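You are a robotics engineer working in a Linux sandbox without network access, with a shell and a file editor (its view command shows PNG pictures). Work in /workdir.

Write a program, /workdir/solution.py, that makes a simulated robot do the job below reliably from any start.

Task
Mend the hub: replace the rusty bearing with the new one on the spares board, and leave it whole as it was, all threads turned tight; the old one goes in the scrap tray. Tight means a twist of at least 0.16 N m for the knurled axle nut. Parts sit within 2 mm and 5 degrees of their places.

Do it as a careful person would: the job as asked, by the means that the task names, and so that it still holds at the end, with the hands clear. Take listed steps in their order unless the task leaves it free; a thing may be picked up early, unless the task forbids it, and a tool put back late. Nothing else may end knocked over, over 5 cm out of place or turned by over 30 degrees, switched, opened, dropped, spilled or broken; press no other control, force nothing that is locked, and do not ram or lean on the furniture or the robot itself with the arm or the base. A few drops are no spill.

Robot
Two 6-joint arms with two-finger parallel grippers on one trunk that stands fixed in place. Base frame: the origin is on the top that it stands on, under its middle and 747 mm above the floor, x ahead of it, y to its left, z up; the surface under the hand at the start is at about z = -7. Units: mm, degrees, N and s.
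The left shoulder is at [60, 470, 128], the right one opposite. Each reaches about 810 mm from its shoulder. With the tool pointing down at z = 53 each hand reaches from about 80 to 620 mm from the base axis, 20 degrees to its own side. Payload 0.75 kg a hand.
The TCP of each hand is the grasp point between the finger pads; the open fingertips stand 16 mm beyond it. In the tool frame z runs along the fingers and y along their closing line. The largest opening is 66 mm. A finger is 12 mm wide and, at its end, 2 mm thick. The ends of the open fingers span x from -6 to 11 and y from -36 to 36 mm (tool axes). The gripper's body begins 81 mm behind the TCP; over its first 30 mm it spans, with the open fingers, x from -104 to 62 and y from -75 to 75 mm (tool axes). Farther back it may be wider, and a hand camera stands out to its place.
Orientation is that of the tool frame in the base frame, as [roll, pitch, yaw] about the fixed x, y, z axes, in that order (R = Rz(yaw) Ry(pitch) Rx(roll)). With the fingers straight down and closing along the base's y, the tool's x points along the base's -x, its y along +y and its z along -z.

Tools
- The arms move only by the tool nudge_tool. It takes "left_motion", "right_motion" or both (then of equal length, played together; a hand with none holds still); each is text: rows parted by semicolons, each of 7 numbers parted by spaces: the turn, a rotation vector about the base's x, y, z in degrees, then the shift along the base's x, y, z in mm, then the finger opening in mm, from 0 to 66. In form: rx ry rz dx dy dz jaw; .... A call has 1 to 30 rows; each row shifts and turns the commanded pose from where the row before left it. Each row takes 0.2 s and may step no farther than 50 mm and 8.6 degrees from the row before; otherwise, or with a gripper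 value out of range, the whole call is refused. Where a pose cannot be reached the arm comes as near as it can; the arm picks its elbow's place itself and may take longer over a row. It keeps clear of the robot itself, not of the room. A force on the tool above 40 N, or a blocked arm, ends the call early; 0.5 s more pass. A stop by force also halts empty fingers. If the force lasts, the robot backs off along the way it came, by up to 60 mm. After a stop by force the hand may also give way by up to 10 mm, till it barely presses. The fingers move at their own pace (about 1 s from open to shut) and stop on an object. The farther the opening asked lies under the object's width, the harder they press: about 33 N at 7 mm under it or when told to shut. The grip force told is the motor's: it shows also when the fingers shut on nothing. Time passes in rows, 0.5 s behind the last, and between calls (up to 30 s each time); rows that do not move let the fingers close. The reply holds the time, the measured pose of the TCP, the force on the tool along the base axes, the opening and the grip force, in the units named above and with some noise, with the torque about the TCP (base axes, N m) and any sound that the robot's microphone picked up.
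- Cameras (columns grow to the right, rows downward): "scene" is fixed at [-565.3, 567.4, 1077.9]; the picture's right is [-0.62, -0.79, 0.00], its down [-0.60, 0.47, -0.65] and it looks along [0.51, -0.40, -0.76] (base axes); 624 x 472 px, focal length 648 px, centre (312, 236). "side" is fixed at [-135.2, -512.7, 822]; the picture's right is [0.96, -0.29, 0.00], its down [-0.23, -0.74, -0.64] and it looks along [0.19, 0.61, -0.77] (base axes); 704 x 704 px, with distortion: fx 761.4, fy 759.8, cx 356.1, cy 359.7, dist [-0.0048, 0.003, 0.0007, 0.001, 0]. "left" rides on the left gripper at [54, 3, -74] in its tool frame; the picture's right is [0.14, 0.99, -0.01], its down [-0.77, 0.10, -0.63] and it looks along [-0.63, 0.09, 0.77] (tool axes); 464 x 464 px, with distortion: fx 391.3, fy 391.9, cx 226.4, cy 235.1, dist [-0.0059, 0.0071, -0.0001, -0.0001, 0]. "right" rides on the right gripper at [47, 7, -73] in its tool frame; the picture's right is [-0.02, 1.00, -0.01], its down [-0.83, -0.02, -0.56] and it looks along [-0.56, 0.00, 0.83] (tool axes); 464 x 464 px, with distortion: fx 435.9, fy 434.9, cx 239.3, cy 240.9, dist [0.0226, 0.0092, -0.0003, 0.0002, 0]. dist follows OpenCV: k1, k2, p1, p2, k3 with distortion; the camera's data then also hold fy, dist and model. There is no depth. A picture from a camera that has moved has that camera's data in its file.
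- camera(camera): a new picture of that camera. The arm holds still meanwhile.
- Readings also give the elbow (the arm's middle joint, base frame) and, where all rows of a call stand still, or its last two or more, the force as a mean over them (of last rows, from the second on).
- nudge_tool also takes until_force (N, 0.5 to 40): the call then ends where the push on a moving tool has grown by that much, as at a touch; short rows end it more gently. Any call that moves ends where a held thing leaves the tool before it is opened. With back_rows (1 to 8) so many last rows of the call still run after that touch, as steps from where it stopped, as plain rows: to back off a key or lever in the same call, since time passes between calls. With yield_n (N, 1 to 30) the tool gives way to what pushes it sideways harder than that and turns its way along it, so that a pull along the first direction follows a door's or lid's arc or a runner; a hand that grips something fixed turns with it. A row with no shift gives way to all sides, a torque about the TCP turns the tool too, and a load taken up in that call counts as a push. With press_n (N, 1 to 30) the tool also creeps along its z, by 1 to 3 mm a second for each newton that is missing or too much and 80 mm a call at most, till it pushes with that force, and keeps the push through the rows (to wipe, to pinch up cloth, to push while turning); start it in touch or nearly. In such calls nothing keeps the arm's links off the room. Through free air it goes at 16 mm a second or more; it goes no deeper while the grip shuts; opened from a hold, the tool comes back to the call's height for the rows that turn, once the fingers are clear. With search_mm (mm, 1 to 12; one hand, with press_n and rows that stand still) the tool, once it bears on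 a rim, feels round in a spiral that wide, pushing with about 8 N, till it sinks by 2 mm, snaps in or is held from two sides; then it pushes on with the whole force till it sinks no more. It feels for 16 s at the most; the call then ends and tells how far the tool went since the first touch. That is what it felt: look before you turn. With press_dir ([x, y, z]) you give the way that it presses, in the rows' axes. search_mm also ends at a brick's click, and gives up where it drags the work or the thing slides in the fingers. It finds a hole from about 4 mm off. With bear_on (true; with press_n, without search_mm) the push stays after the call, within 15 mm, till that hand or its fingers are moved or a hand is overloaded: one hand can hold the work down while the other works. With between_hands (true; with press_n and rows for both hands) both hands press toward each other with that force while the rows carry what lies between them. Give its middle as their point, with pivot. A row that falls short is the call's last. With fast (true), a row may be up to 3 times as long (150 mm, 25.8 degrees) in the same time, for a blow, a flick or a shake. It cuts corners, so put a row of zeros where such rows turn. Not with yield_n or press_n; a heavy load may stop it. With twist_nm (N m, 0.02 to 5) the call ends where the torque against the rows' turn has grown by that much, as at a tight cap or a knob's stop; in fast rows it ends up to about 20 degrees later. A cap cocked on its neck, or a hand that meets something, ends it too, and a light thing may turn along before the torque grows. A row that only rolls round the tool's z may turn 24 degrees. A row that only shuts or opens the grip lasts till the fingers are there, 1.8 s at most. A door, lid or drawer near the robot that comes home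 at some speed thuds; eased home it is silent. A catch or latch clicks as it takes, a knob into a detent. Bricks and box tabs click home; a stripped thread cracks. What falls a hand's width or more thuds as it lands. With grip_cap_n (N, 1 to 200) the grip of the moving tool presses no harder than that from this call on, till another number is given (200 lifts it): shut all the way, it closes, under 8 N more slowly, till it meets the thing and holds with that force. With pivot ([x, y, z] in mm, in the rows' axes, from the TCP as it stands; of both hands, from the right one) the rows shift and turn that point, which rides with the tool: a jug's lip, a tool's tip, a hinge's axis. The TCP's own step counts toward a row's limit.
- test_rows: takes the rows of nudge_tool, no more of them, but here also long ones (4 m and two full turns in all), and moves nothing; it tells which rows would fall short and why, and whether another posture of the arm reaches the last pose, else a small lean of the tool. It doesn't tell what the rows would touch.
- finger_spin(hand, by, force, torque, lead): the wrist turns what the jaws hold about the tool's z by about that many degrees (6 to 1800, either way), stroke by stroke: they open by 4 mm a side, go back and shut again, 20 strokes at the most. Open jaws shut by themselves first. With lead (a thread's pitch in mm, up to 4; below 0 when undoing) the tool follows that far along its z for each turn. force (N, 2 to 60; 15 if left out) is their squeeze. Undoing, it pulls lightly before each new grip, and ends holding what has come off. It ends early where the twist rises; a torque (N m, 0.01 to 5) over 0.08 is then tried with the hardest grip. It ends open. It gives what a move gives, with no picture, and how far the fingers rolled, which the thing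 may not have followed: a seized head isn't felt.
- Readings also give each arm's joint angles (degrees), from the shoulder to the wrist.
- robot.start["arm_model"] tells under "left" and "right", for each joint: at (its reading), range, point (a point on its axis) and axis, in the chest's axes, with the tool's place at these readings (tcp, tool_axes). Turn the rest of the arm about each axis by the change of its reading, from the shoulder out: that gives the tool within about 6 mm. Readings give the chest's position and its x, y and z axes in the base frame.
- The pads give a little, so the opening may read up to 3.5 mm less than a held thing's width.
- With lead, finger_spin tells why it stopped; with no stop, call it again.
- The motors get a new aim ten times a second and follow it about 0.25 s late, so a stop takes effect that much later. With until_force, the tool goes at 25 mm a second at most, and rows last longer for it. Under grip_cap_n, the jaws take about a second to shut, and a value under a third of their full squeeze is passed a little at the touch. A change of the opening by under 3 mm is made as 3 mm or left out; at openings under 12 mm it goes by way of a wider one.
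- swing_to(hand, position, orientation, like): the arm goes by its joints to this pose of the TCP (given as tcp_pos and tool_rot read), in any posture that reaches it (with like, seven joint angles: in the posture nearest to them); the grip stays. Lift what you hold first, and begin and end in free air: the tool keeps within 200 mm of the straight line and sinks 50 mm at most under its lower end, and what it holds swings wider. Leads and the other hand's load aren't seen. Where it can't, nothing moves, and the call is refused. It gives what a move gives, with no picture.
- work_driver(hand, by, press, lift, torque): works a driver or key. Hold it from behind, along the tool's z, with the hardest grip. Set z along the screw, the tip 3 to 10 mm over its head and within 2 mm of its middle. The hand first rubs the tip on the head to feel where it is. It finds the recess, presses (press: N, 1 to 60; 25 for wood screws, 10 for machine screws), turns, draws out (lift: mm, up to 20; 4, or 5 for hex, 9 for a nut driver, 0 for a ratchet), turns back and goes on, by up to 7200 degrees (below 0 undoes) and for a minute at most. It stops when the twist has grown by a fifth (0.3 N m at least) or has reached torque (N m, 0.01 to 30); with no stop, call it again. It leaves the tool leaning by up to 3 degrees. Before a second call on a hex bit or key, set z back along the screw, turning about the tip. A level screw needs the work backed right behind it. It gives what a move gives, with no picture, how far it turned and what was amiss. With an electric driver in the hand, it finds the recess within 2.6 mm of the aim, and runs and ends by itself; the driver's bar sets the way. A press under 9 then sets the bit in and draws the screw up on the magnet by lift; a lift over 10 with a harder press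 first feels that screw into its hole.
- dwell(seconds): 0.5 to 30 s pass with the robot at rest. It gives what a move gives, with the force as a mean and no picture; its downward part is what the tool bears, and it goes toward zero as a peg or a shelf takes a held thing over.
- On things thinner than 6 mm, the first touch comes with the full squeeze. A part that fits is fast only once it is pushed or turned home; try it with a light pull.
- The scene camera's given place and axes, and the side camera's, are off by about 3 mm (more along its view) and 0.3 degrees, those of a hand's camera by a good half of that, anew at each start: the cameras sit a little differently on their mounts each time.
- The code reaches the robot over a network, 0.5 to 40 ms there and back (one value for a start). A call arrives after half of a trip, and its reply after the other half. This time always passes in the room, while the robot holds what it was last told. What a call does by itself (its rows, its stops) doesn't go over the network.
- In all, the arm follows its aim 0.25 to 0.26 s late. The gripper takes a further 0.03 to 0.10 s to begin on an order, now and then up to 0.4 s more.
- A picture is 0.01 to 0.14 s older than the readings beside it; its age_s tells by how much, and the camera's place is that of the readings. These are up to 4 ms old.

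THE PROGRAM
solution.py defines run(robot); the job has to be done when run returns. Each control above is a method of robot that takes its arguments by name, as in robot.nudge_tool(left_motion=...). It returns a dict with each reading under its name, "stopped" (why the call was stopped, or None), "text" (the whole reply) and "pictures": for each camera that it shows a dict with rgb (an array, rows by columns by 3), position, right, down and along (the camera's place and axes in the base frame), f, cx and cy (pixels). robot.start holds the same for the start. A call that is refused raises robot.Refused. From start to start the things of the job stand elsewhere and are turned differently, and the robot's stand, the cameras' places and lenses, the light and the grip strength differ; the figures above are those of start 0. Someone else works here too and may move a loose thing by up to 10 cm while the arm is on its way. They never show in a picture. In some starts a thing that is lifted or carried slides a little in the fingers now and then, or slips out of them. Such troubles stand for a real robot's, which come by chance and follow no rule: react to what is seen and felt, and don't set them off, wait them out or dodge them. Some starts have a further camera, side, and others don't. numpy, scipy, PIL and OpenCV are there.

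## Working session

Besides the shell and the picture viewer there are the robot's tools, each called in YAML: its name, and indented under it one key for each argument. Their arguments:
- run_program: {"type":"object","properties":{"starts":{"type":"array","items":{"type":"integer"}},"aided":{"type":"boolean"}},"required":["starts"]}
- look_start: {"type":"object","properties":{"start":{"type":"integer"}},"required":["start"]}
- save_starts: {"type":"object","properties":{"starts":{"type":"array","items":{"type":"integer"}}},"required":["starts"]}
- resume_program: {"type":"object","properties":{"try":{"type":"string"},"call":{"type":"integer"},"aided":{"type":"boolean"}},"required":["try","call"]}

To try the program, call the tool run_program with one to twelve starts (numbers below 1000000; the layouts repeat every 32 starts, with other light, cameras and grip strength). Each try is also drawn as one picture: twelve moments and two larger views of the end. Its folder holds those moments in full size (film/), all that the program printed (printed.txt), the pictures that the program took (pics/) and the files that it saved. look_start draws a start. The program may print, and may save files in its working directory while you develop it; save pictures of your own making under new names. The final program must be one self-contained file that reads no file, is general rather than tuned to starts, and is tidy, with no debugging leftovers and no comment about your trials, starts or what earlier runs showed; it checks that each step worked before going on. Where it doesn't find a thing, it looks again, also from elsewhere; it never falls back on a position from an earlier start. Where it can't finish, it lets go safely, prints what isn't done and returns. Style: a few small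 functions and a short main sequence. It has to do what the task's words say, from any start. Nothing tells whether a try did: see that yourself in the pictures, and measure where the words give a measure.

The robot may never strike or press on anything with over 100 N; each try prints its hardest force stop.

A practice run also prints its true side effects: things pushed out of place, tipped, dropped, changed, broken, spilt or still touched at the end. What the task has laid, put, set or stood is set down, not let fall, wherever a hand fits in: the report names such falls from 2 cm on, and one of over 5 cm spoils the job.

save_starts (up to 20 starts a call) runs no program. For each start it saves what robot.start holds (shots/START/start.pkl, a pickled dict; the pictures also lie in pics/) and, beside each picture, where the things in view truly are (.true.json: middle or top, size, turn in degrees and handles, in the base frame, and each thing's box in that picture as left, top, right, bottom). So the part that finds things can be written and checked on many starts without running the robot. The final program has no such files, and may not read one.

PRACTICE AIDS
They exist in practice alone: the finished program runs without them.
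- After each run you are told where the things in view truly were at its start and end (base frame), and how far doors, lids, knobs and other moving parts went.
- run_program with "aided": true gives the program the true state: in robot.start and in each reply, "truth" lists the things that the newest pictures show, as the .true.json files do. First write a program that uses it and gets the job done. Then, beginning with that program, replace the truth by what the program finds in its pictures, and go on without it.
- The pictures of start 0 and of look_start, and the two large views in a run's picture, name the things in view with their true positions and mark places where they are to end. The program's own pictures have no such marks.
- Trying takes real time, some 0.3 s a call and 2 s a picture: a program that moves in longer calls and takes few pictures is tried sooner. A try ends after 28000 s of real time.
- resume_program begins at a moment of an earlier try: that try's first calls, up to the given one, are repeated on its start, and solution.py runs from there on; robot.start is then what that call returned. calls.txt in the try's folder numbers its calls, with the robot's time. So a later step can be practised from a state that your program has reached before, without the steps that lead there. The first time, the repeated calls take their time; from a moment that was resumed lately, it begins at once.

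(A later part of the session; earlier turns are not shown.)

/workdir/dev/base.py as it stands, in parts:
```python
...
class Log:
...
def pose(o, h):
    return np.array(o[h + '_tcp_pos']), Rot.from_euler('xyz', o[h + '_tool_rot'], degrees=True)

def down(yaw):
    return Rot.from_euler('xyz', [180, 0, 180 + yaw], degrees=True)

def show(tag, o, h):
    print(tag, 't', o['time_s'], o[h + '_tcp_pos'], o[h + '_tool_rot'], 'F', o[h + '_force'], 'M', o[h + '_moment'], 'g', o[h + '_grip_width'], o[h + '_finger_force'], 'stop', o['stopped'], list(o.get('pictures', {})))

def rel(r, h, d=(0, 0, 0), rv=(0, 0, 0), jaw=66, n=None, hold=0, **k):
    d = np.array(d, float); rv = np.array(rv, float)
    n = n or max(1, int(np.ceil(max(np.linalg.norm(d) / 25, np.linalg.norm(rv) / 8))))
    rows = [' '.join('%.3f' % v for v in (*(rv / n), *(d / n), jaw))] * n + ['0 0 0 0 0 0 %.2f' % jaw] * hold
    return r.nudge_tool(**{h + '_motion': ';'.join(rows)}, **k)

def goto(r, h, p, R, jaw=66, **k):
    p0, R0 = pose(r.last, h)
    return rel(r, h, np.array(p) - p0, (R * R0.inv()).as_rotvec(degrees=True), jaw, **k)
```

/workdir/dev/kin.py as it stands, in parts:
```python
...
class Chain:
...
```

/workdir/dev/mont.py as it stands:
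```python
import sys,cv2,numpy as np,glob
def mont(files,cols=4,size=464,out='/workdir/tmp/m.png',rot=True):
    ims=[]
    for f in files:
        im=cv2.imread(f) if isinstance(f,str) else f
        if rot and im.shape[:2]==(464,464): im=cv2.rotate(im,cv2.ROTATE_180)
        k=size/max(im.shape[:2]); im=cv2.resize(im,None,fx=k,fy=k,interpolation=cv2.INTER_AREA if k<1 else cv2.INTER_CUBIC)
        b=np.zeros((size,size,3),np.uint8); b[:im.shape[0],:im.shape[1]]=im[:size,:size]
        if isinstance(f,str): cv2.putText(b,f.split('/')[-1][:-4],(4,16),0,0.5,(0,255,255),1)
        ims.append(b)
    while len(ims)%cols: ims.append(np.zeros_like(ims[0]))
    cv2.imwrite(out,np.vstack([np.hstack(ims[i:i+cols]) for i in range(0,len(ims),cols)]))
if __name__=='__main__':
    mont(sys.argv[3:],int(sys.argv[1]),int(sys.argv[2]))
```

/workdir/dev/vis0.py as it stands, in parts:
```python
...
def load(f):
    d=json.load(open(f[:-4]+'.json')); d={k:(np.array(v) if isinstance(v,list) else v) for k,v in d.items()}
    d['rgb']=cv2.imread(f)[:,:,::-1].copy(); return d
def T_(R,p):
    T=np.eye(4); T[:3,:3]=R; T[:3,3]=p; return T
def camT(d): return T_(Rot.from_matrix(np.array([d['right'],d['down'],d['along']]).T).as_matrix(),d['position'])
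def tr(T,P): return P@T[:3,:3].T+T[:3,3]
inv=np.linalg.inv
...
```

View /workdir/tmp/m.png

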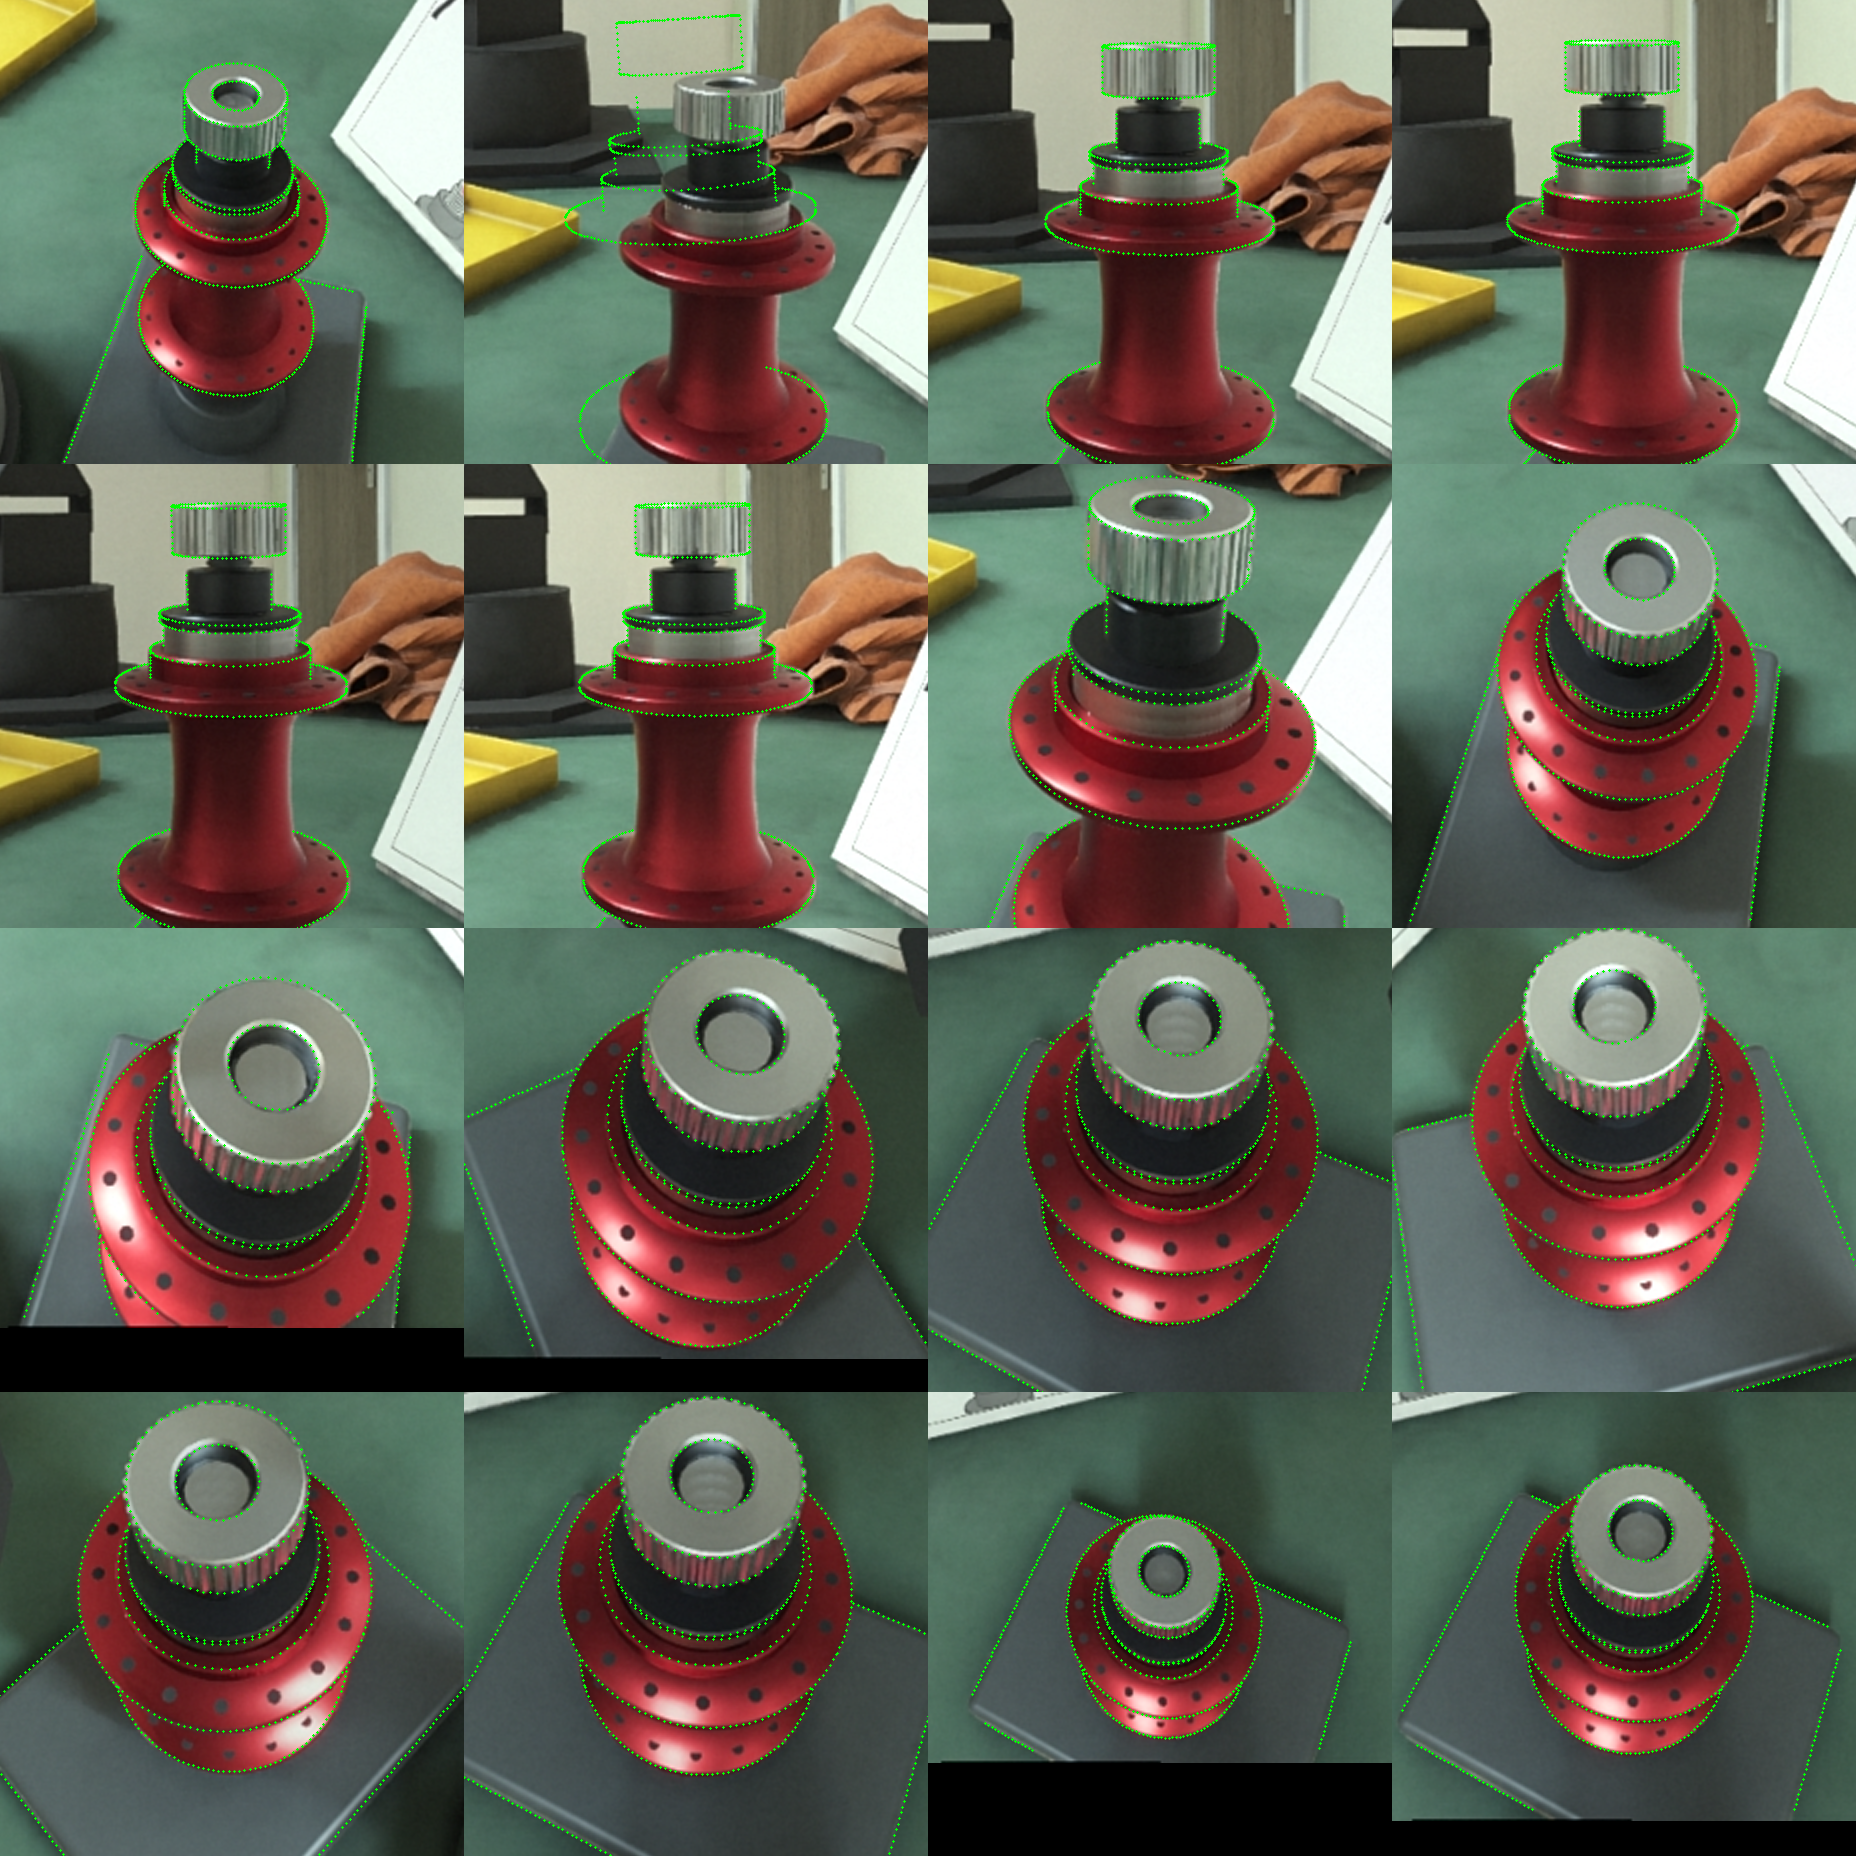

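```bash
cd /workdir && cat > tmp/a5.py <<'E'
import sys; sys.path.insert(0,'dev')
from vis0 import *; from kin import *; from base import pose
import pickle
fs,Ts,p=pickle.load(open('tmp/poses.pkl','rb'))
st=pickle.load(open('shots/0/start.pkl','rb')); C=Chain(st,'right')
p0,R0=pose(st,'right'); M=inv(T_(C.R0,p0))@camT(st['pictures']['right']); print(M)
keep=[i for i in range(len(fs)) if i!=1]
Q=[];CT=[]
for i in keep:
    c=camT(load(fs[i])); t=c@inv(M)
    yaw=np.degrees(np.arctan2(-t[1,0],-t[0,0])) if i>6 else 80
    q=C.ik(t[:3,3],t[:3,:3],np.radians([82,20,60,0,90,82-yaw] if i>5 or i==0 else [83.8,-25,149,-30,4.7,32])); Q.append(q); CT.append(Ts[i])
def true(q,x):
    t,R,J=C.fk(q)
    sag=J[2]/500*np.r_[0,x[6],x[7],x[8],x[9],0]
    t,R,J=C.fk(q+np.radians(x[:6]+sag))
    return T_(R,t)@T_(Rot.from_rotvec(x[10:13],degrees=True).as_matrix(),x[13:16])@M
def res(x,show=False):
    H=T_(Rot.from_euler('z',-114+x[16],degrees=True).as_matrix(),np.array([124,-10,-7.3])+x[17:20]); r=[]
    for q,T in zip(Q,CT):
        T=T.copy();T[:3,3]*=1+x[20]/100
        E=inv(H)@true(q,x)@T; c=np.array([0,0,120.])
        e=np.r_[Rot.from_matrix(E[:3,:3]).as_rotvec(degrees=True),tr(E,c)-c]
        if show: print(np.degrees(q),e)
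        r.append(e/[.1,.1,.1,.2,.2,.2])
    return np.r_[np.concatenate(r),x[:10]/3,x[10:13]/.2,x[13:16]/1.5,x[16:20]/.3,x[20]/.4]
R=least_squares(res,np.zeros(21),loss='soft_l1'); res(R.x,True); print(R.x); print(np.sqrt(np.diag(inv(R.jac.T@R.jac))))
E
python3 tmp/a5.py
```

```text
[[ -0.01  -0.83  -0.56  47.98]
 [  1.    -0.02  -0.     6.98]
 [ -0.01  -0.56   0.83 -73.11]
 [  0.     0.     0.     1.  ]]
[ 81.84 -15.05 107.74  -0.17  67.4    1.68] [-0.24 -0.63 -0.02  1.13  1.35  0.72]
[ 83.77 -25.08 149.3  -30.01   4.69  31.77] [ 0.02  1.31 -1.86  0.34 -4.44 -0.3 ]
[ 82.78 -23.8  149.31 -34.62   3.1   35.73] [-0.18  1.65 -2.11  0.04 -7.34  0.05]
[ 82.17 -23.07 149.3  -37.56   2.03  38.88] [-0.25  1.88 -2.95 -2.42 -3.2  -0.47]
[ 82.13 -22.64 149.27 -39.53   1.64  40.79] [-0.07  1.89 -2.99 -4.51  0.01 -0.96]
[ 82.09  -7.16 117.67  -1.38  39.66   2.47] [-0.36 -0.69  0.14  0.31  1.98  2.34]
[81.37 13.77 75.96 -0.03 90.3   1.49] [-0.16  0.49 -0.09  0.04  0.4   0.24]
[81.69 20.45 70.34 -0.05 89.63  1.75] [-0.05 -1.02 -0.32 -0.57 -0.06 -0.47]
[82.34 21.12 69.17 -0.59 90.   42.19] [ 0.02  0.49  0.1  -0.57  0.28  0.43]
[82.35 21.04 69.33 -0.72 89.76 82.3 ] [ 0.06  0.01 -0.05  0.02  0.43 -0.22]
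[ 82.35  21.06  69.99  -0.75  89.62 122.2 ] [ 0.19  0.11 -0.01  0.14  0.08  0.19]
[ 82.36  21.04  70.12  -0.85  89.49 152.38] [ 0.7   0.23  0.29  0.25 -0.03  0.  ]
[81.44 21.07 69.89  1.65 90.46 81.6 ] [ 0.04  0.02 -0.06 -0.07  0.29 -0.42]
[ 81.61  25.17  42.31   0.27 111.71  81.65] [ 0.05 -0.45  0.17  1.56 -0.29 -0.75]
[ 82.05  22.57  58.13   0.06 100.16  82.05] [ 0.01 -0.01  0.02 -0.01 -0.   -0.46]
[82.03 19.94 68.1  -0.08 91.8  82.04] [-0.02  0.04  0.01 -0.07  0.46  0.05]
[82.03 19.89 72.4  -0.08 87.15 82.06] [ 0.05  0.02 -0.02  0.07  0.66  0.22]
[82.1  19.97 67.67 -0.03 92.33 81.77] [-0.    0.02  0.01 -0.05  0.03  0.12]
[ 81.86  21.49  57.68   0.4  100.61  81.78] [-0.   -0.03  0.06  0.36 -0.13  0.01]
[ 79.32  22.35  56.3    0.41 101.03  79.39] [ 0.02 -0.16  0.07 -0.03 -0.29  0.5 ]
[ 81.83  22.26  56.68   0.4  100.91  81.54] [ 0.02 -0.09  0.06  0.   -0.11  0.09]
[ 84.32  22.02  57.67   0.37 100.58  84.  ] [ 0.21 -0.03 -0.1   0.52 -0.02 -0.54]
[ 81.79  22.21  57.35   0.36 100.68  81.89] [-0.01 -0.07  0.07  0.04 -0.15 -0.1 ]
[ 81.98  27.18  48.59   0.35 103.92  81.97] [ 0.13 -0.18  0.11 -0.06 -0.63  0.44]
[ 81.91  23.12  56.92   0.37 100.72  81.93] [-0.02 -0.07  0.01 -0.18 -0.32 -0.57]
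[81.46 18.18 64.12  0.37 98.39 81.39] [-0.11  0.15  0.07  0.08  0.03  0.04]
[ 81.67  21.39  57.97   0.37 100.33  81.58] [-0.03 -0.05  0.08  0.35 -0.4   0.08]
[81.62 21.32 62.09  0.36 96.47 81.57] [-0.01 -0.01  0.01  0.    0.08  0.29]
[81.6  21.21 67.01  0.37 92.18 81.55] [-0.01  0.02  0.    0.04  0.39 -0.26]
[81.64 21.41 62.96  0.37 96.13 81.57] [-0.04  0.01  0.01 -0.4  -0.1   0.12]
[ 81.67  21.55  57.61   0.34 100.53  81.59] [-0.01 -0.03  0.08 -0.12 -0.18  0.19]
[ 82.28  24.28  47.25  -0.4  108.44  82.09] [ 0.02 -0.24  0.1   0.4  -0.35 -0.71]
[82.22 23.25 58.9  -0.15 98.76 82.14] [ 0.01 -0.03 -0.01 -0.18 -0.2  -0.54]
[82.07 21.36 67.96  0.12 90.99 82.1 ] [-0.    0.01 -0.06 -0.09  0.11 -0.39]
[81.93 21.2  71.91  0.24 86.74 81.97] [ 0.07  0.02 -0.06 -0.08  0.41 -0.12]
[ 82.43  21.03  69.28  -1.25  89.92 122.06] [ 0.12  0.12 -0.06 -0.21 -0.    0.27]
[81.44 21.52 67.4   1.88 91.76 41.71] [-0.01  0.25  0.1  -0.18  0.16  0.19]
[82.13 21.53 68.11 -0.6  89.99 81.86] [ 0.04 -0.   -0.09 -0.22  0.24  0.21]
[  1.41  -0.26   5.76   1.39  -3.58  -2.95   0.52   9.23  -2.64 -13.22  -0.23   0.13  -0.01  -0.23   0.36   4.     1.15   0.08   1.72  -0.19  -0.78]
[0.06 0.77 0.65 0.08 0.12 0.25 0.6  0.77 2.19 0.6  0.1  0.06 0.2  0.2  0.17 0.8  0.14 0.32 1.2  0.38 0.21]
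```

```bash
cd /workdir && cat >> dev/base.py <<'E'

def to_read(p, R):
    E = Rot.from_rotvec([4.47, .88, 3.2], degrees=True)
    return np.array(p) - [-15.4, 12.5, 3.7], E.inv() * R

def reach(r, h, p, R, jaw=66, tol=0.6, tries=8, gain=1.0):
    p, R = to_read(p, R)
    for i in range(tries):
        p0, R0 = pose(r.last, h); e = p - p0; a = (R * R0.inv()).as_rotvec(degrees=True)
        print('   reach', i, e, a, r.last[h + '_force'], r.last[h + '_moment'])
        if np.linalg.norm(e) < tol and np.linalg.norm(a) < .6: break
        g = 1 if i == 0 else gain
        o = rel(r, h, g * e, g * a, jaw, hold=2)
        if o['stopped']: print(o['stopped']); break

def extra(o):
    return [l for l in o['text'].split('\n') if not l.startswith(('left_', 'right_', 'chest', 'time_s'))]
E
cat > dev/e3.py <<'E'
def run(robot):
    r = Log(robot); h = 'right'
    goto(r, h, [140, -22, 270], down(0))
    for z in (185, 165, 149.5):
        reach(r, h, [124, -10, z], down(0), jaw=48); r.camera(camera=h)
    show('close', rel(r, h, jaw=22, hold=4), h); r.camera(camera=h)
    o = r.finger_spin(hand=h, by=-1800, lead=-1.0); show('spin', o, h); print(extra(o)); r.camera(camera=h)
E
cat dev/base.py dev/e3.py > solution.py
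```

```text
(no output)
```

run_program:
  starts: [0]
  aided: true

```text
start 0: the program ran to its end; ended at 100 s after 23 calls; force stops 0; side effects: none; picture: runs/005_start0/film.png
truly, at the start (base frame, mm): axle stand middle [124.0, -10.0, 66.0], turned -114.0 degrees; bearing middle [26.0, -232.0, 6.0], turned -92.0 degrees; hub shell middle [124.0, -10.0, 78.0], turned -114.0 degrees; bearing middle [124.0, -10.0, 110.0], turned -114.0 degrees; dust cap middle [124.0, -10.0, 122.0], turned -114.0 degrees; knurled axle nut middle [124.0, -10.0, 138.0], turned 176.0 degrees; scrap tray top [31.0, 247.0, -4.0], turned 138.0 degrees; hub leaflet middle [358.0, -44.0, 125.0], turned -74.0 degrees; orange t-shirt middle [358.0, 458.0, 25.0], its own corners (two of the hem, then the upper outer ends) [[348.0, 544.0, -6.0], [362.0, 466.0, -6.0], [257.0, 415.0, -6.0], [435.0, 511.0, -6.0]], the middle of its top edge [325.0, 370.0, -5.0], 21% lying open; scrap tray middle [31.0, 247.0, 3.0], turned -42.0 degrees; spares board middle [49.0, -253.0, -3.0], turned -74.0 degrees
truly, at the end (base frame, mm): axle stand middle [124.0, -10.0, 66.0], turned -114.0 degrees; bearing middle [26.0, -232.0, 6.0], turned -92.0 degrees; hub shell middle [124.0, -10.0, 78.0], turned -114.0 degrees; bearing middle [124.0, -10.0, 110.0], turned -114.0 degrees; dust cap middle [124.0, -10.0, 122.0], turned -114.0 degrees; knurled axle nut middle [124.0, -10.0, 140.0], turned -120.0 degrees; scrap tray top [31.0, 247.0, -4.0], turned 138.0 degrees; hub leaflet middle [358.0, -44.0, 125.0], turned -74.0 degrees; spares board middle [49.0, -253.0, -3.0], turned -74.0 degrees; scrap tray middle [31.0, 247.0, 3.0], turned -42.0 degrees; orange t-shirt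 middle [358.0, 458.0, 25.0], its own corners (two of the hem, then the upper outer ends) [[348.0, 544.0, -6.0], [362.0, 466.0, -6.0], [257.0, 415.0, -6.0], [435.0, 511.0, -6.0]], the middle of its top edge [325.0, 370.0, -5.0], 21% lying open
   reach 0 [  1.1  -1.7 -83.4] [-3.57 -0.81 -3.4 ] [-0.9, -5.8, -6.4] [0.21, 0.07, 0.03]
   reach 1 [-2.1  1.7 -2.3] [-0.34  0.12  0.13] [2.1, 15.0, 4.3] [-0.25, 0.19, -0.01]
   reach 2 [ 0.4  1.5 -2.2] [-0.33  0.22  0.13] [-0.5, -5.1, -2.9] [0.25, -0.01, 0.03]
   reach 3 [ 0.4  1.4 -2.2] [-0.33  0.22  0.13] [-1.2, -6.1, -1.1] [-0.25, 0.1, 0.03]
   reach 4 [ 0.2  0.4 -0.4] [-0.04  0.1  -0.16] [-3.0, -15.1, -4.0] [0.13, -0.15, 0.0]
   reach 0 [  0.2   0.4 -20.4] [-0.04  0.1  -0.16] [-3.0, -15.1, -4.0] [0.13, -0.15, 0.0]
   reach 1 [-0.2 -2.2 -4. ] [-0.54  0.13 -0.27] [-0.7, 1.9, 6.0] [-0.28, -0.09, 0.0]
   reach 2 [ 0.5 -0.9 -0.1] [-0.15 -0.1   0.03] [0.2, 0.7, 4.4] [-0.05, 0.15, 0.02]
   reach 3 [ 0.3 -0.1  0.2] [ 0.15 -0.11  0.04] [-0.7, -2.5, 2.4] [0.29, -0.03, -0.07]
   reach 0 [  0.3  -0.1 -15.3] [ 0.15 -0.11  0.04] [-0.7, -2.5, 2.4] [0.29, -0.03, -0.07]
   reach 1 [ 0.5  1.2 -0.4] [ 0.34 -0.22  0.04] [0.2, 2.2, 4.8] [-0.3, 0.1, -0.05]
   reach 2 [0.4 0.2 2. ] [ 0.05 -0.21  0.04] [0.4, -0.4, 3.0] [-0.16, 0.08, -0.04]
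   reach 3 [-1.   0.2  1.9] [ 0.07  0.19 -0.06] [0.2, 0.1, 1.9] [0.02, 0.09, 0.01]
   reach 4 [-0.7  1.6  1.9] [ 0.46  0.07 -0.05] [-1.7, -9.1, -4.0] [0.24, 0.1, 0.02]
   reach 5 [-0.9  1.3  1.1] [0.36 0.08 0.04] [-1.0, -7.7, -2.3] [-0.24, -0.08, 0.04]
   reach 6 [ 0.5 -0.4  0. ] [-0.05 -0.2   0.04] [-2.2, -7.8, -2.0] [-0.18, 0.11, -0.03]
   reach 7 [ 0.5 -0.4  0. ] [-0.05 -0.2   0.04] [-0.9, -4.0, -2.1] [-0.24, 0.12, 0.01]
close t 21.4 [139.5, -21.9, 145.6] [-175.7, 1.3, 176.6] F [0.5, -2.8, 0.6] M [0.07, 0.16, 0.0] g 25.0 12.5 stop None []
spin t 99.8 [138.2, -23.7, 142.8] [176.6, 3.7, 64.1] F [-0.9, -6.4, -2.4] M [0.18, -0.01, 0.02] g 65.3 0.2 stop None []
['fingers rolled: -422.0', 'strokes: 5']
```

```bash
cd /workdir; d=$(ls -d runs/* | tail -1); echo $d; python3 dev/mont.py 3 600 $(ls $d/pics/*right.png | tail -5) $d/film/11*; cat $d/printed.txt
```

```text
runs/005_start0
   reach 0 [  1.1  -1.7 -83.4] [-3.57 -0.81 -3.4 ] [-0.9, -5.8, -6.4] [0.21, 0.07, 0.03]
   reach 1 [-2.1  1.7 -2.3] [-0.34  0.12  0.13] [2.1, 15.0, 4.3] [-0.25, 0.19, -0.01]
   reach 2 [ 0.4  1.5 -2.2] [-0.33  0.22  0.13] [-0.5, -5.1, -2.9] [0.25, -0.01, 0.03]
   reach 3 [ 0.4  1.4 -2.2] [-0.33  0.22  0.13] [-1.2, -6.1, -1.1] [-0.25, 0.1, 0.03]
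   reach 4 [ 0.2  0.4 -0.4] [-0.04  0.1  -0.16] [-3.0, -15.1, -4.0] [0.13, -0.15, 0.0]
   reach 0 [  0.2   0.4 -20.4] [-0.04  0.1  -0.16] [-3.0, -15.1, -4.0] [0.13, -0.15, 0.0]
   reach 1 [-0.2 -2.2 -4. ] [-0.54  0.13 -0.27] [-0.7, 1.9, 6.0] [-0.28, -0.09, 0.0]
   reach 2 [ 0.5 -0.9 -0.1] [-0.15 -0.1   0.03] [0.2, 0.7, 4.4] [-0.05, 0.15, 0.02]
   reach 3 [ 0.3 -0.1  0.2] [ 0.15 -0.11  0.04] [-0.7, -2.5, 2.4] [0.29, -0.03, -0.07]
   reach 0 [  0.3  -0.1 -15.3] [ 0.15 -0.11  0.04] [-0.7, -2.5, 2.4] [0.29, -0.03, -0.07]
   reach 1 [ 0.5  1.2 -0.4] [ 0.34 -0.22  0.04] [0.2, 2.2, 4.8] [-0.3, 0.1, -0.05]
   reach 2 [0.4 0.2 2. ] [ 0.05 -0.21  0.04] [0.4, -0.4, 3.0] [-0.16, 0.08, -0.04]
   reach 3 [-1.   0.2  1.9] [ 0.07  0.19 -0.06] [0.2, 0.1, 1.9] [0.02, 0.09, 0.01]
   reach 4 [-0.7  1.6  1.9] [ 0.46  0.07 -0.05] [-1.7, -9.1, -4.0] [0.24, 0.1, 0.02]
   reach 5 [-0.9  1.3  1.1] [0.36 0.08 0.04] [-1.0, -7.7, -2.3] [-0.24, -0.08, 0.04]
   reach 6 [ 0.5 -0.4  0. ] [-0.05 -0.2   0.04] [-2.2, -7.8, -2.0] [-0.18, 0.11, -0.03]
   reach 7 [ 0.5 -0.4  0. ] [-0.05 -0.2   0.04] [-0.9, -4.0, -2.1] [-0.24, 0.12, 0.01]
close t 21.4 [139.5, -21.9, 145.6] [-175.7, 1.3, 176.6] F [0.5, -2.8, 0.6] M [0.07, 0.16, 0.0] g 25.0 12.5 stop None []
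spin t 99.8 [138.2, -23.7, 142.8] [176.6, 3.7, 64.1] F [-0.9, -6.4, -2.4] M [0.18, -0.01, 0.02] g 65.3 0.2 stop None []
['fingers rolled: -422.0', 'strokes: 5']
```

View /workdir/tmp/m.png

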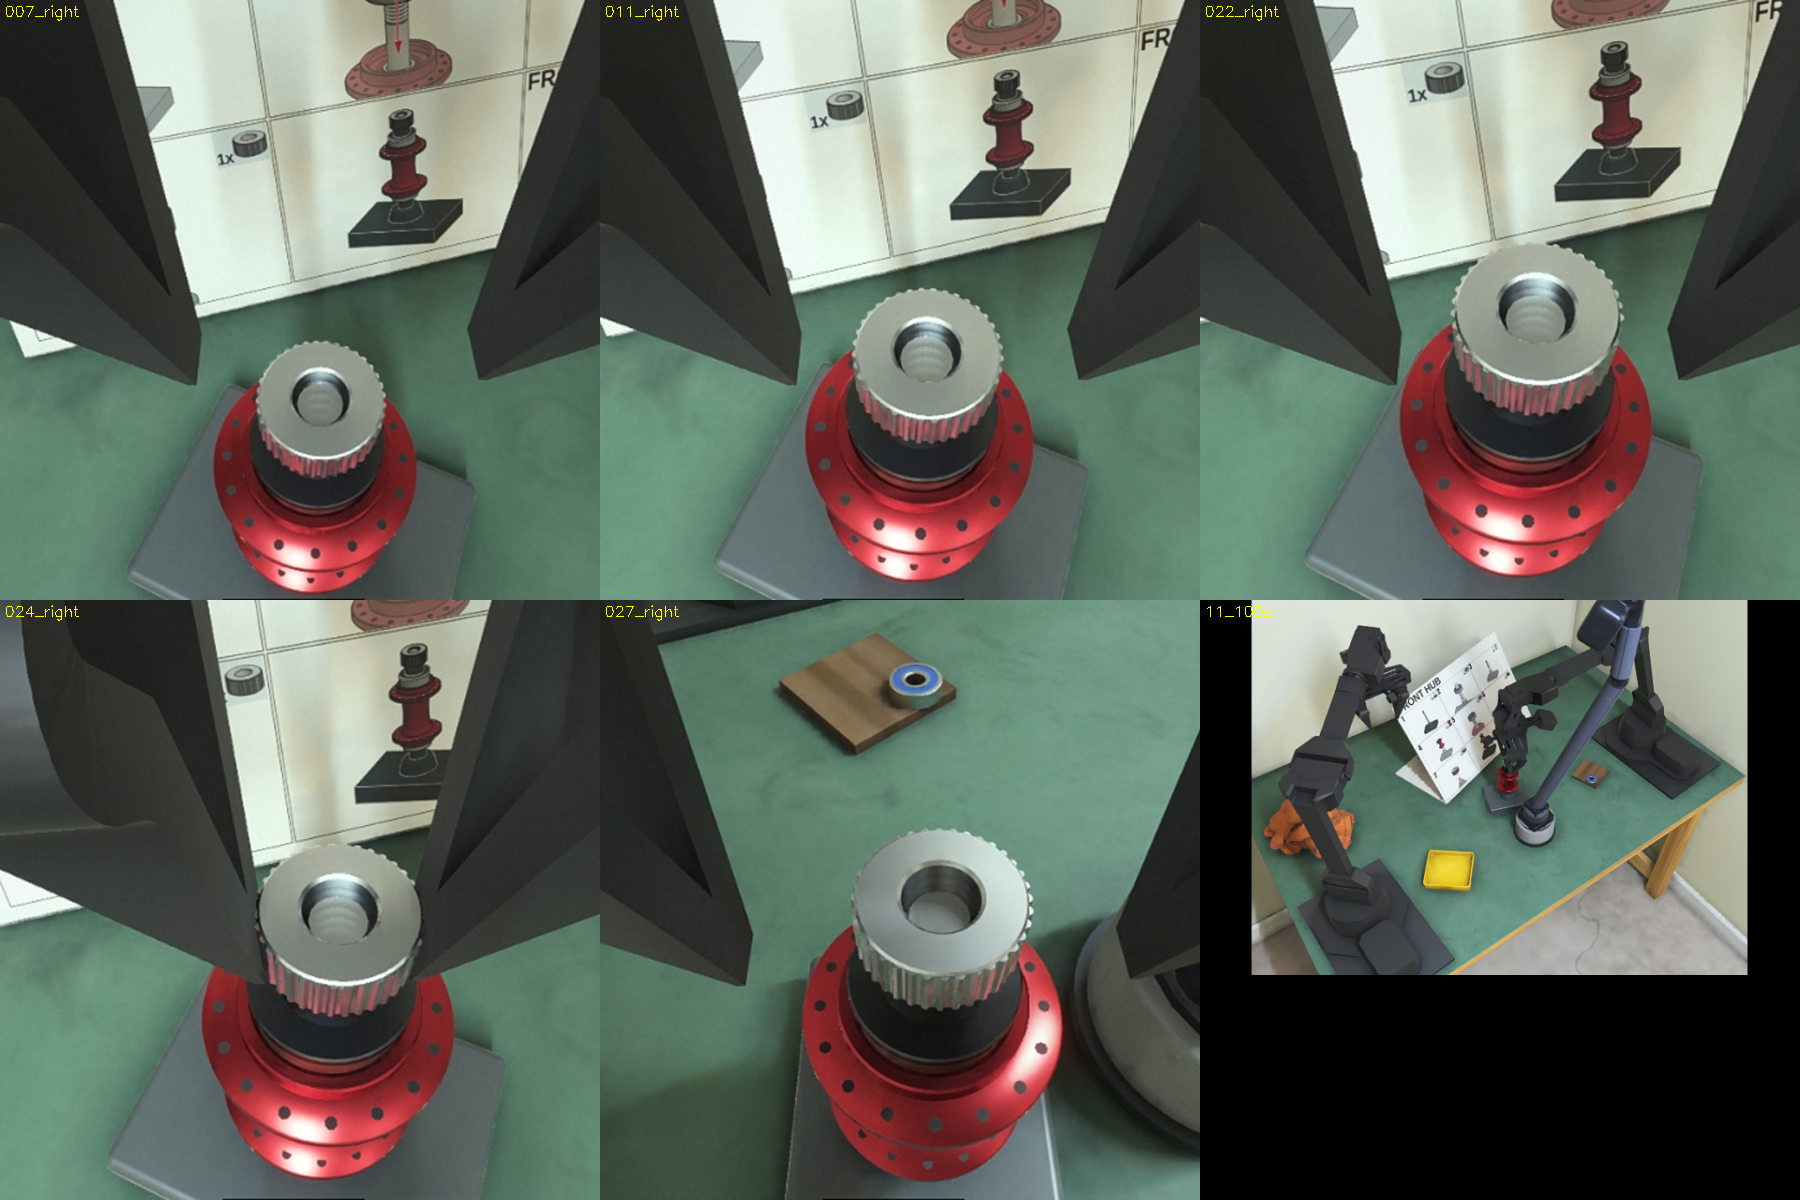

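```bash
cd /workdir && python3 -c "
import pickle
L=pickle.load(open('runs/005_start0/log.pkl','rb'))
print(L[-2][2]['text']); print(L[-1][2]['truth'])"
```

```text
time_s: 99.8
left_tcp_pos: [273.0, 225.9, 313.2]
left_tool_rot: [179.2, -0.5, 179.9]
left_force: [1.3, -1.9, 2.6]
left_mean force: [1.9, -1.76, 2.27]
left_moment: [-0.01, 0.15, -0.06]
left_grip_width: 65.9
left_finger_force: 0.0
left_joint angles: [49.0, -4.0, 0.0, 78.3, -0.1, 106.7, 48.8]
left_elbow: [85.0, 441.0, 431.1]
right_tcp_pos: [138.2, -23.7, 142.8]
right_tool_rot: [176.6, 3.7, 64.1]
right_force: [-0.9, -6.4, -2.4]
right_mean force: [-1.2, -7.09, -2.35]
right_moment: [0.18, -0.01, 0.02]
right_grip_width: 65.3
right_finger_force: 0.2
right_joint angles: [81.0, 22.9, 0.0, 74.7, -2.2, 86.9, -163.0]
right_elbow: [87.0, -301.0, 381.0]
chest position: [-0.1, -0.0, 128.0]
chest axes: [[1.0, 0.0, 0.0], [0.0, 1.0, 0.0], [0.0, 0.0, 1.0]]
fingers rolled: -422.0
strokes: 5
[{'name': 'axle stand', 'centre': [124.0, -10.0, 66.0], 'size': [119.0, 89.0, 147.0], 'yaw': -114.0, 'tilt': 0, 'foot_top_z': [-7.0, 139.0]}, {'name': 'bearing', 'centre': [26.0, -232.0, 6.0], 'size': [32.0, 31.0, 10.0], 'yaw': -92.0, 'tilt': 0, 'foot_top_z': [1.0, 11.0]}, {'name': 'hub shell', 'centre': [124.0, -10.0, 78.0], 'size': [55.0, 55.0, 63.0], 'yaw': -114.0, 'tilt': 0, 'foot_top_z': [46.0, 109.0]}, {'name': 'bearing', 'centre': [124.0, -10.0, 110.0], 'size': [32.0, 31.0, 10.0], 'yaw': -114.0, 'tilt': 0, 'foot_top_z': [105.0, 115.0]}, {'name': 'dust cap', 'centre': [124.0, -10.0, 122.0], 'size': [34.0, 34.0, 13.0], 'yaw': -114.0, 'tilt': 0, 'foot_top_z': [115.0, 128.0]}, {'name': 'knurled axle nut', 'centre': [124.0, -10.0, 140.0], 'size': [27.0, 25.0, 12.0], 'yaw': -120.0, 'tilt': 0, 'foot_top_z': [134.0, 146.0]}, {'name': 'scrap tray',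 'top': [31.0, 247.0, -4.0], 'size': [89.0, 103.0], 'yaw': 138.0}, {'name': 'hub leaflet', 'centre': [358.0, -44.0, 125.0], 'size': [420.0, 193.0, 265.0], 'yaw': -74.0, 'tilt': 0, 'foot_top_z': [-7.0, 258.0]}, {'name': 'spares board', 'centre': [49.0, -253.0, -3.0], 'size': [79.0, 79.0, 8.0], 'yaw': -74.0, 'tilt': 0, 'foot_top_z': [-7.0, 1.0]}, {'name': 'scrap tray', 'centre': [31.0, 247.0, 3.0], 'size': [99.0, 112.0, 21.0], 'yaw': -42.0, 'tilt': 0, 'foot_top_z': [-7.0, 13.0]}, {'name': 'orange t-shirt', 'centre': [358.0, 458.0, 25.0], 'corners': [[241.0, 414.0, 5.0], [332.0, 349.0, -2.0], [458.0, 525.0, -3.0], [365.0, 561.0, 3.0]], 'top_z': 101.0, 'own_corners': [[348.0, 544.0, -6.0], [362.0, 466.0, -6.0], [257.0, 415.0, -6.0], [435.0, 511.0, -6.0]], 'lies_open': 0.21, 'neck': [325.0, 370.0, -5.0]}]
```

View /workdir/runs/005_start0/film.png

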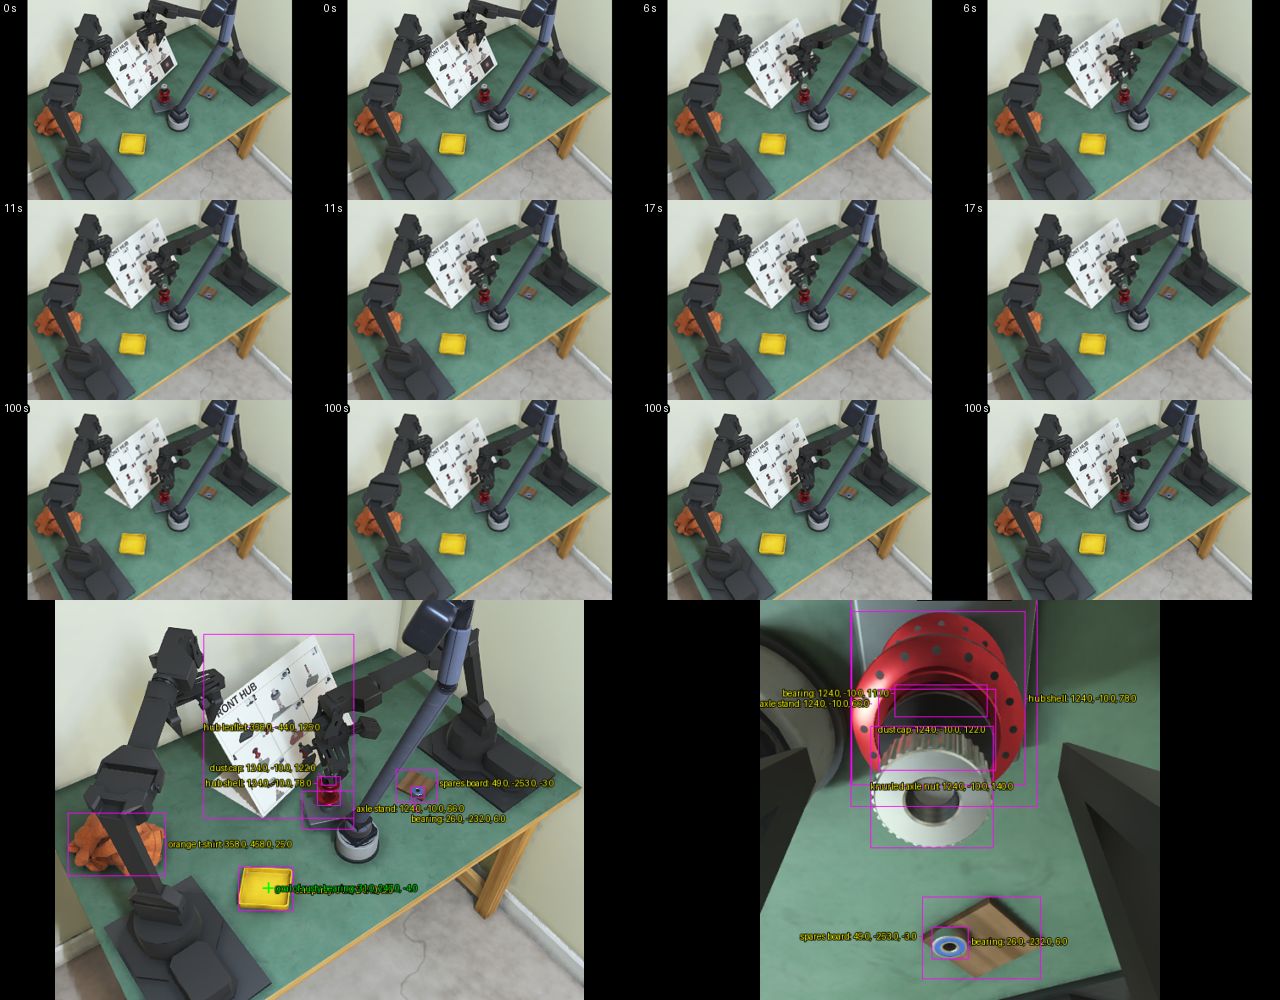

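```bash
cd /workdir && tail -4 runs/005_start0/calls.txt && cat >> dev/base.py <<'E'

def roll(r, h, by, jaw, step=23.9, **k):
    p, R = pose(r.last, h); n = int(np.ceil(abs(by) / step))
    return rel(r, h, rv=R.apply([0, 0, by]), jaw=jaw, n=n, **k)

def tru(o, *names):
    return [(t['name'], t['centre'], t['yaw'], t['tilt'], t['size'], t['foot_top_z']) for t in o.get('truth', []) if 'tilt' in t and any(n in t['name'] for n in names)]
E
cat > dev/e4.py <<'E'
def run(robot):
    r = Log(robot); h = 'right'
    for i in range(8):
        t = time.time()
        q = r.last[h + '_joint angles'][-1]
        o = roll(r, h, -160 - q, 22); show('roll', o, h); print(extra(o), o[h + '_joint angles'])
        z0 = o[h + '_tcp_pos'][2]
        o = rel(r, h, (0, 0, 4), jaw=22, hold=2); show('pull', o, h); print(extra(o))
        c = r.camera(camera=h); print(tru(c, 'nut', 'stand'))
        if tru(c, 'nut')[0][5][0] > 139.5: break
        o = rel(r, h, (0, 0, -2.7), jaw=22); show('back', o, h)
        o = rel(r, h, jaw=40); show('open', o, h)
        o = roll(r, h, 320, 40); show('rollback', o, h); print(extra(o), o[h + '_joint angles'])
        r.camera(camera=h)
        o = rel(r, h, jaw=22); show('close', o, h)
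        print('real', time.time() - t)
    o = rel(r, h, (0, 0, 30), jaw=22, n=4); show('up', o, h); print(extra(o))
    c = r.camera(camera=h); print(tru(c, 'nut', 'stand'))
E
cat dev/base.py dev/e4.py > solution.py
```

```text
20 21.4 s nudge_tool
21 21.4 s camera
22 99.8 s finger_spin
23 99.8 s camera
```

resume_program:
  try: "005_start0"
  call: 20
  aided: true

```text
start 0: the program ran to its end; ended at 81 s after 45 calls; force stops 0; side effects: hub nut is still touched; picture: runs/006_start0/film.png
truly, at the start (base frame, mm): axle stand middle [124.0, -10.0, 66.0], turned -114.0 degrees; bearing middle [26.0, -232.0, 6.0], turned -92.0 degrees; hub shell middle [124.0, -10.0, 78.0], turned -114.0 degrees; bearing middle [124.0, -10.0, 110.0], turned -114.0 degrees; dust cap middle [124.0, -10.0, 122.0], turned -114.0 degrees; knurled axle nut middle [124.0, -10.0, 138.0], turned 176.0 degrees; scrap tray top [31.0, 247.0, -4.0], turned 138.0 degrees; hub leaflet middle [358.0, -44.0, 125.0], turned -74.0 degrees; orange t-shirt middle [358.0, 458.0, 25.0], its own corners (two of the hem, then the upper outer ends) [[348.0, 544.0, -6.0], [362.0, 466.0, -6.0], [257.0, 415.0, -6.0], [435.0, 511.0, -6.0]], the middle of its top edge [325.0, 370.0, -5.0], 21% lying open; scrap tray middle [31.0, 247.0, 3.0], turned -42.0 degrees; spares board middle [49.0, -253.0, -3.0], turned -74.0 degrees
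truly, at the end (base frame, mm): axle stand middle [117.0, -12.0, 66.0], turned -107.0 degrees; bearing middle [26.0, -232.0, 6.0], turned -92.0 degrees; hub shell middle [117.0, -12.0, 78.0], turned -107.0 degrees; bearing middle [117.0, -12.0, 110.0], turned -107.0 degrees; dust cap middle [117.0, -12.0, 122.0], turned -33.0 degrees; knurled axle nut middle [121.0, -15.0, 178.0], turned -139.0 degrees; scrap tray top [31.0, 247.0, -4.0], turned 138.0 degrees; hub leaflet middle [358.0, -44.0, 125.0], turned -74.0 degrees; spares board middle [49.0, -253.0, -3.0], turned -74.0 degrees; scrap tray middle [31.0, 247.0, 3.0], turned -42.0 degrees; orange t-shirt middle [358.0, 458.0, 25.0], its own corners (two of the hem, then the upper outer ends) [[348.0, 544.0, -6.0], [362.0, 466.0, -6.0], [257.0, 415.0, -6.0], [435.0, 511.0, -6.0]], the middle of its top edge [325.0, 370.0, -5.0], 21% lying open
, 19.6, 2.3] M [-0.24, 0.11, 0.0] g 39.7 0.0 stop None []
["right joints allow a turn about the tool's z of: [10.0, -330.0]"] [81.1, 28.2, 0.0, 66.2, -2.4, 95.7, 159.6]
close t 63.8 [138.6, -19.1, 144.7] [-178.8, 10.3, 101.1] F [2.3, 20.6, 2.2] M [-0.26, 0.09, -0.03] g 25.0 13.3 stop None []
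real 25.726200580596924
roll t 67.1 [139.0, -19.1, 143.7] [172.3, 8.6, 60.2] F [2.7, 22.2, 1.6] M [-0.21, -0.14, -0.03] g 23.0 6.6 stop None []
["right joints allow a turn about the tool's z of: [330.0, -10.0]"] [81.8, 28.6, 0.0, 65.9, -4.0, 96.3, -159.0]
pull t 68.3 [139.1, -19.2, 144.1] [172.4, 8.6, 60.4] F [1.7, 7.9, -7.1] M [0.3, -0.02, -0.02] g 23.0 6.2 stop None []
["right joints allow a turn about the tool's z of: [330.0, -10.0]"]
[('axle stand', [123.0, -10.0, 66.0], -113.0, 0, [119.0, 89.0, 147.0], [-7.0, 139.0]), ('knurled axle nut', [123.0, -10.0, 146.0], -79.0, 6, [27.0, 25.0, 12.0], [138.0, 154.0])]
back t 69.0 [139.1, -19.2, 144.2] [172.4, 8.6, 60.4] F [2.1, 16.9, -0.5] M [-0.26, -0.03, -0.06] g 23.0 5.8 stop None []
open t 70.0 [138.4, -19.2, 144.3] [172.7, 8.8, 60.4] F [1.6, 10.6, -1.5] M [0.24, -0.17, 0.0] g 40.0 0.0 stop None []
rollback t 73.3 [139.8, -18.9, 146.1] [-178.3, 11.4, 101.3] F [4.0, 21.1, 3.0] M [-0.25, 0.15, 0.01] g 40.0 0.0 stop None []
["right joints allow a turn about the tool's z of: [10.0, -330.0]"] [81.0, 29.1, 0.0, 64.7, -2.4, 97.5, 159.7]
close t 74.8 [137.7, -18.8, 146.3] [-178.5, 11.2, 101.2] F [3.0, 20.2, 3.1] M [-0.26, 0.09, -0.03] g 25.0 12.9 stop None []
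real 32.54109311103821
roll t 78.6 [135.1, -15.9, 144.3] [172.8, 9.5, 60.7] F [0.7, 18.6, -2.7] M [0.26, -0.11, -0.03] g 23.4 5.7 stop None []
["right joints allow a turn about the tool's z of: [330.0, -10.0]"] [82.0, 29.6, 0.0, 64.2, -3.4, 97.6, -159.4]
pull t 79.8 [134.8, -16.9, 145.6] [172.8, 9.5, 60.7] F [-0.2, 15.8, -6.3] M [0.29, -0.13, -0.02] g 23.7 7.0 stop None []
["right joints allow a turn about the tool's z of: [330.0, -10.0]"]
[('axle stand', [117.0, -12.0, 66.0], -107.0, 0, [119.0, 89.0, 147.0], [-7.0, 140.0]), ('knurled axle nut', [117.0, -13.0, 146.0], -139.0, 1, [27.0, 25.0, 12.0], [140.0, 152.0])]
up t 81.1 [138.0, -19.4, 177.0] [172.4, 10.2, 60.5] F [-0.6, 1.4, -6.3] M [0.29, 0.08, -0.02] g 23.7 6.5 stop None []
["right joints allow a turn about the tool's z of: [330.0, -10.0]"]
[('axle stand', [117.0, -12.0, 66.0], -107.0, 0, [119.0, 89.0, 147.0], [-7.0, 139.0]), ('knurled axle nut', [121.0, -15.0, 178.0], -139.0, 1, [27.0, 25.0, 12.0], [171.0, 184.0])]
```

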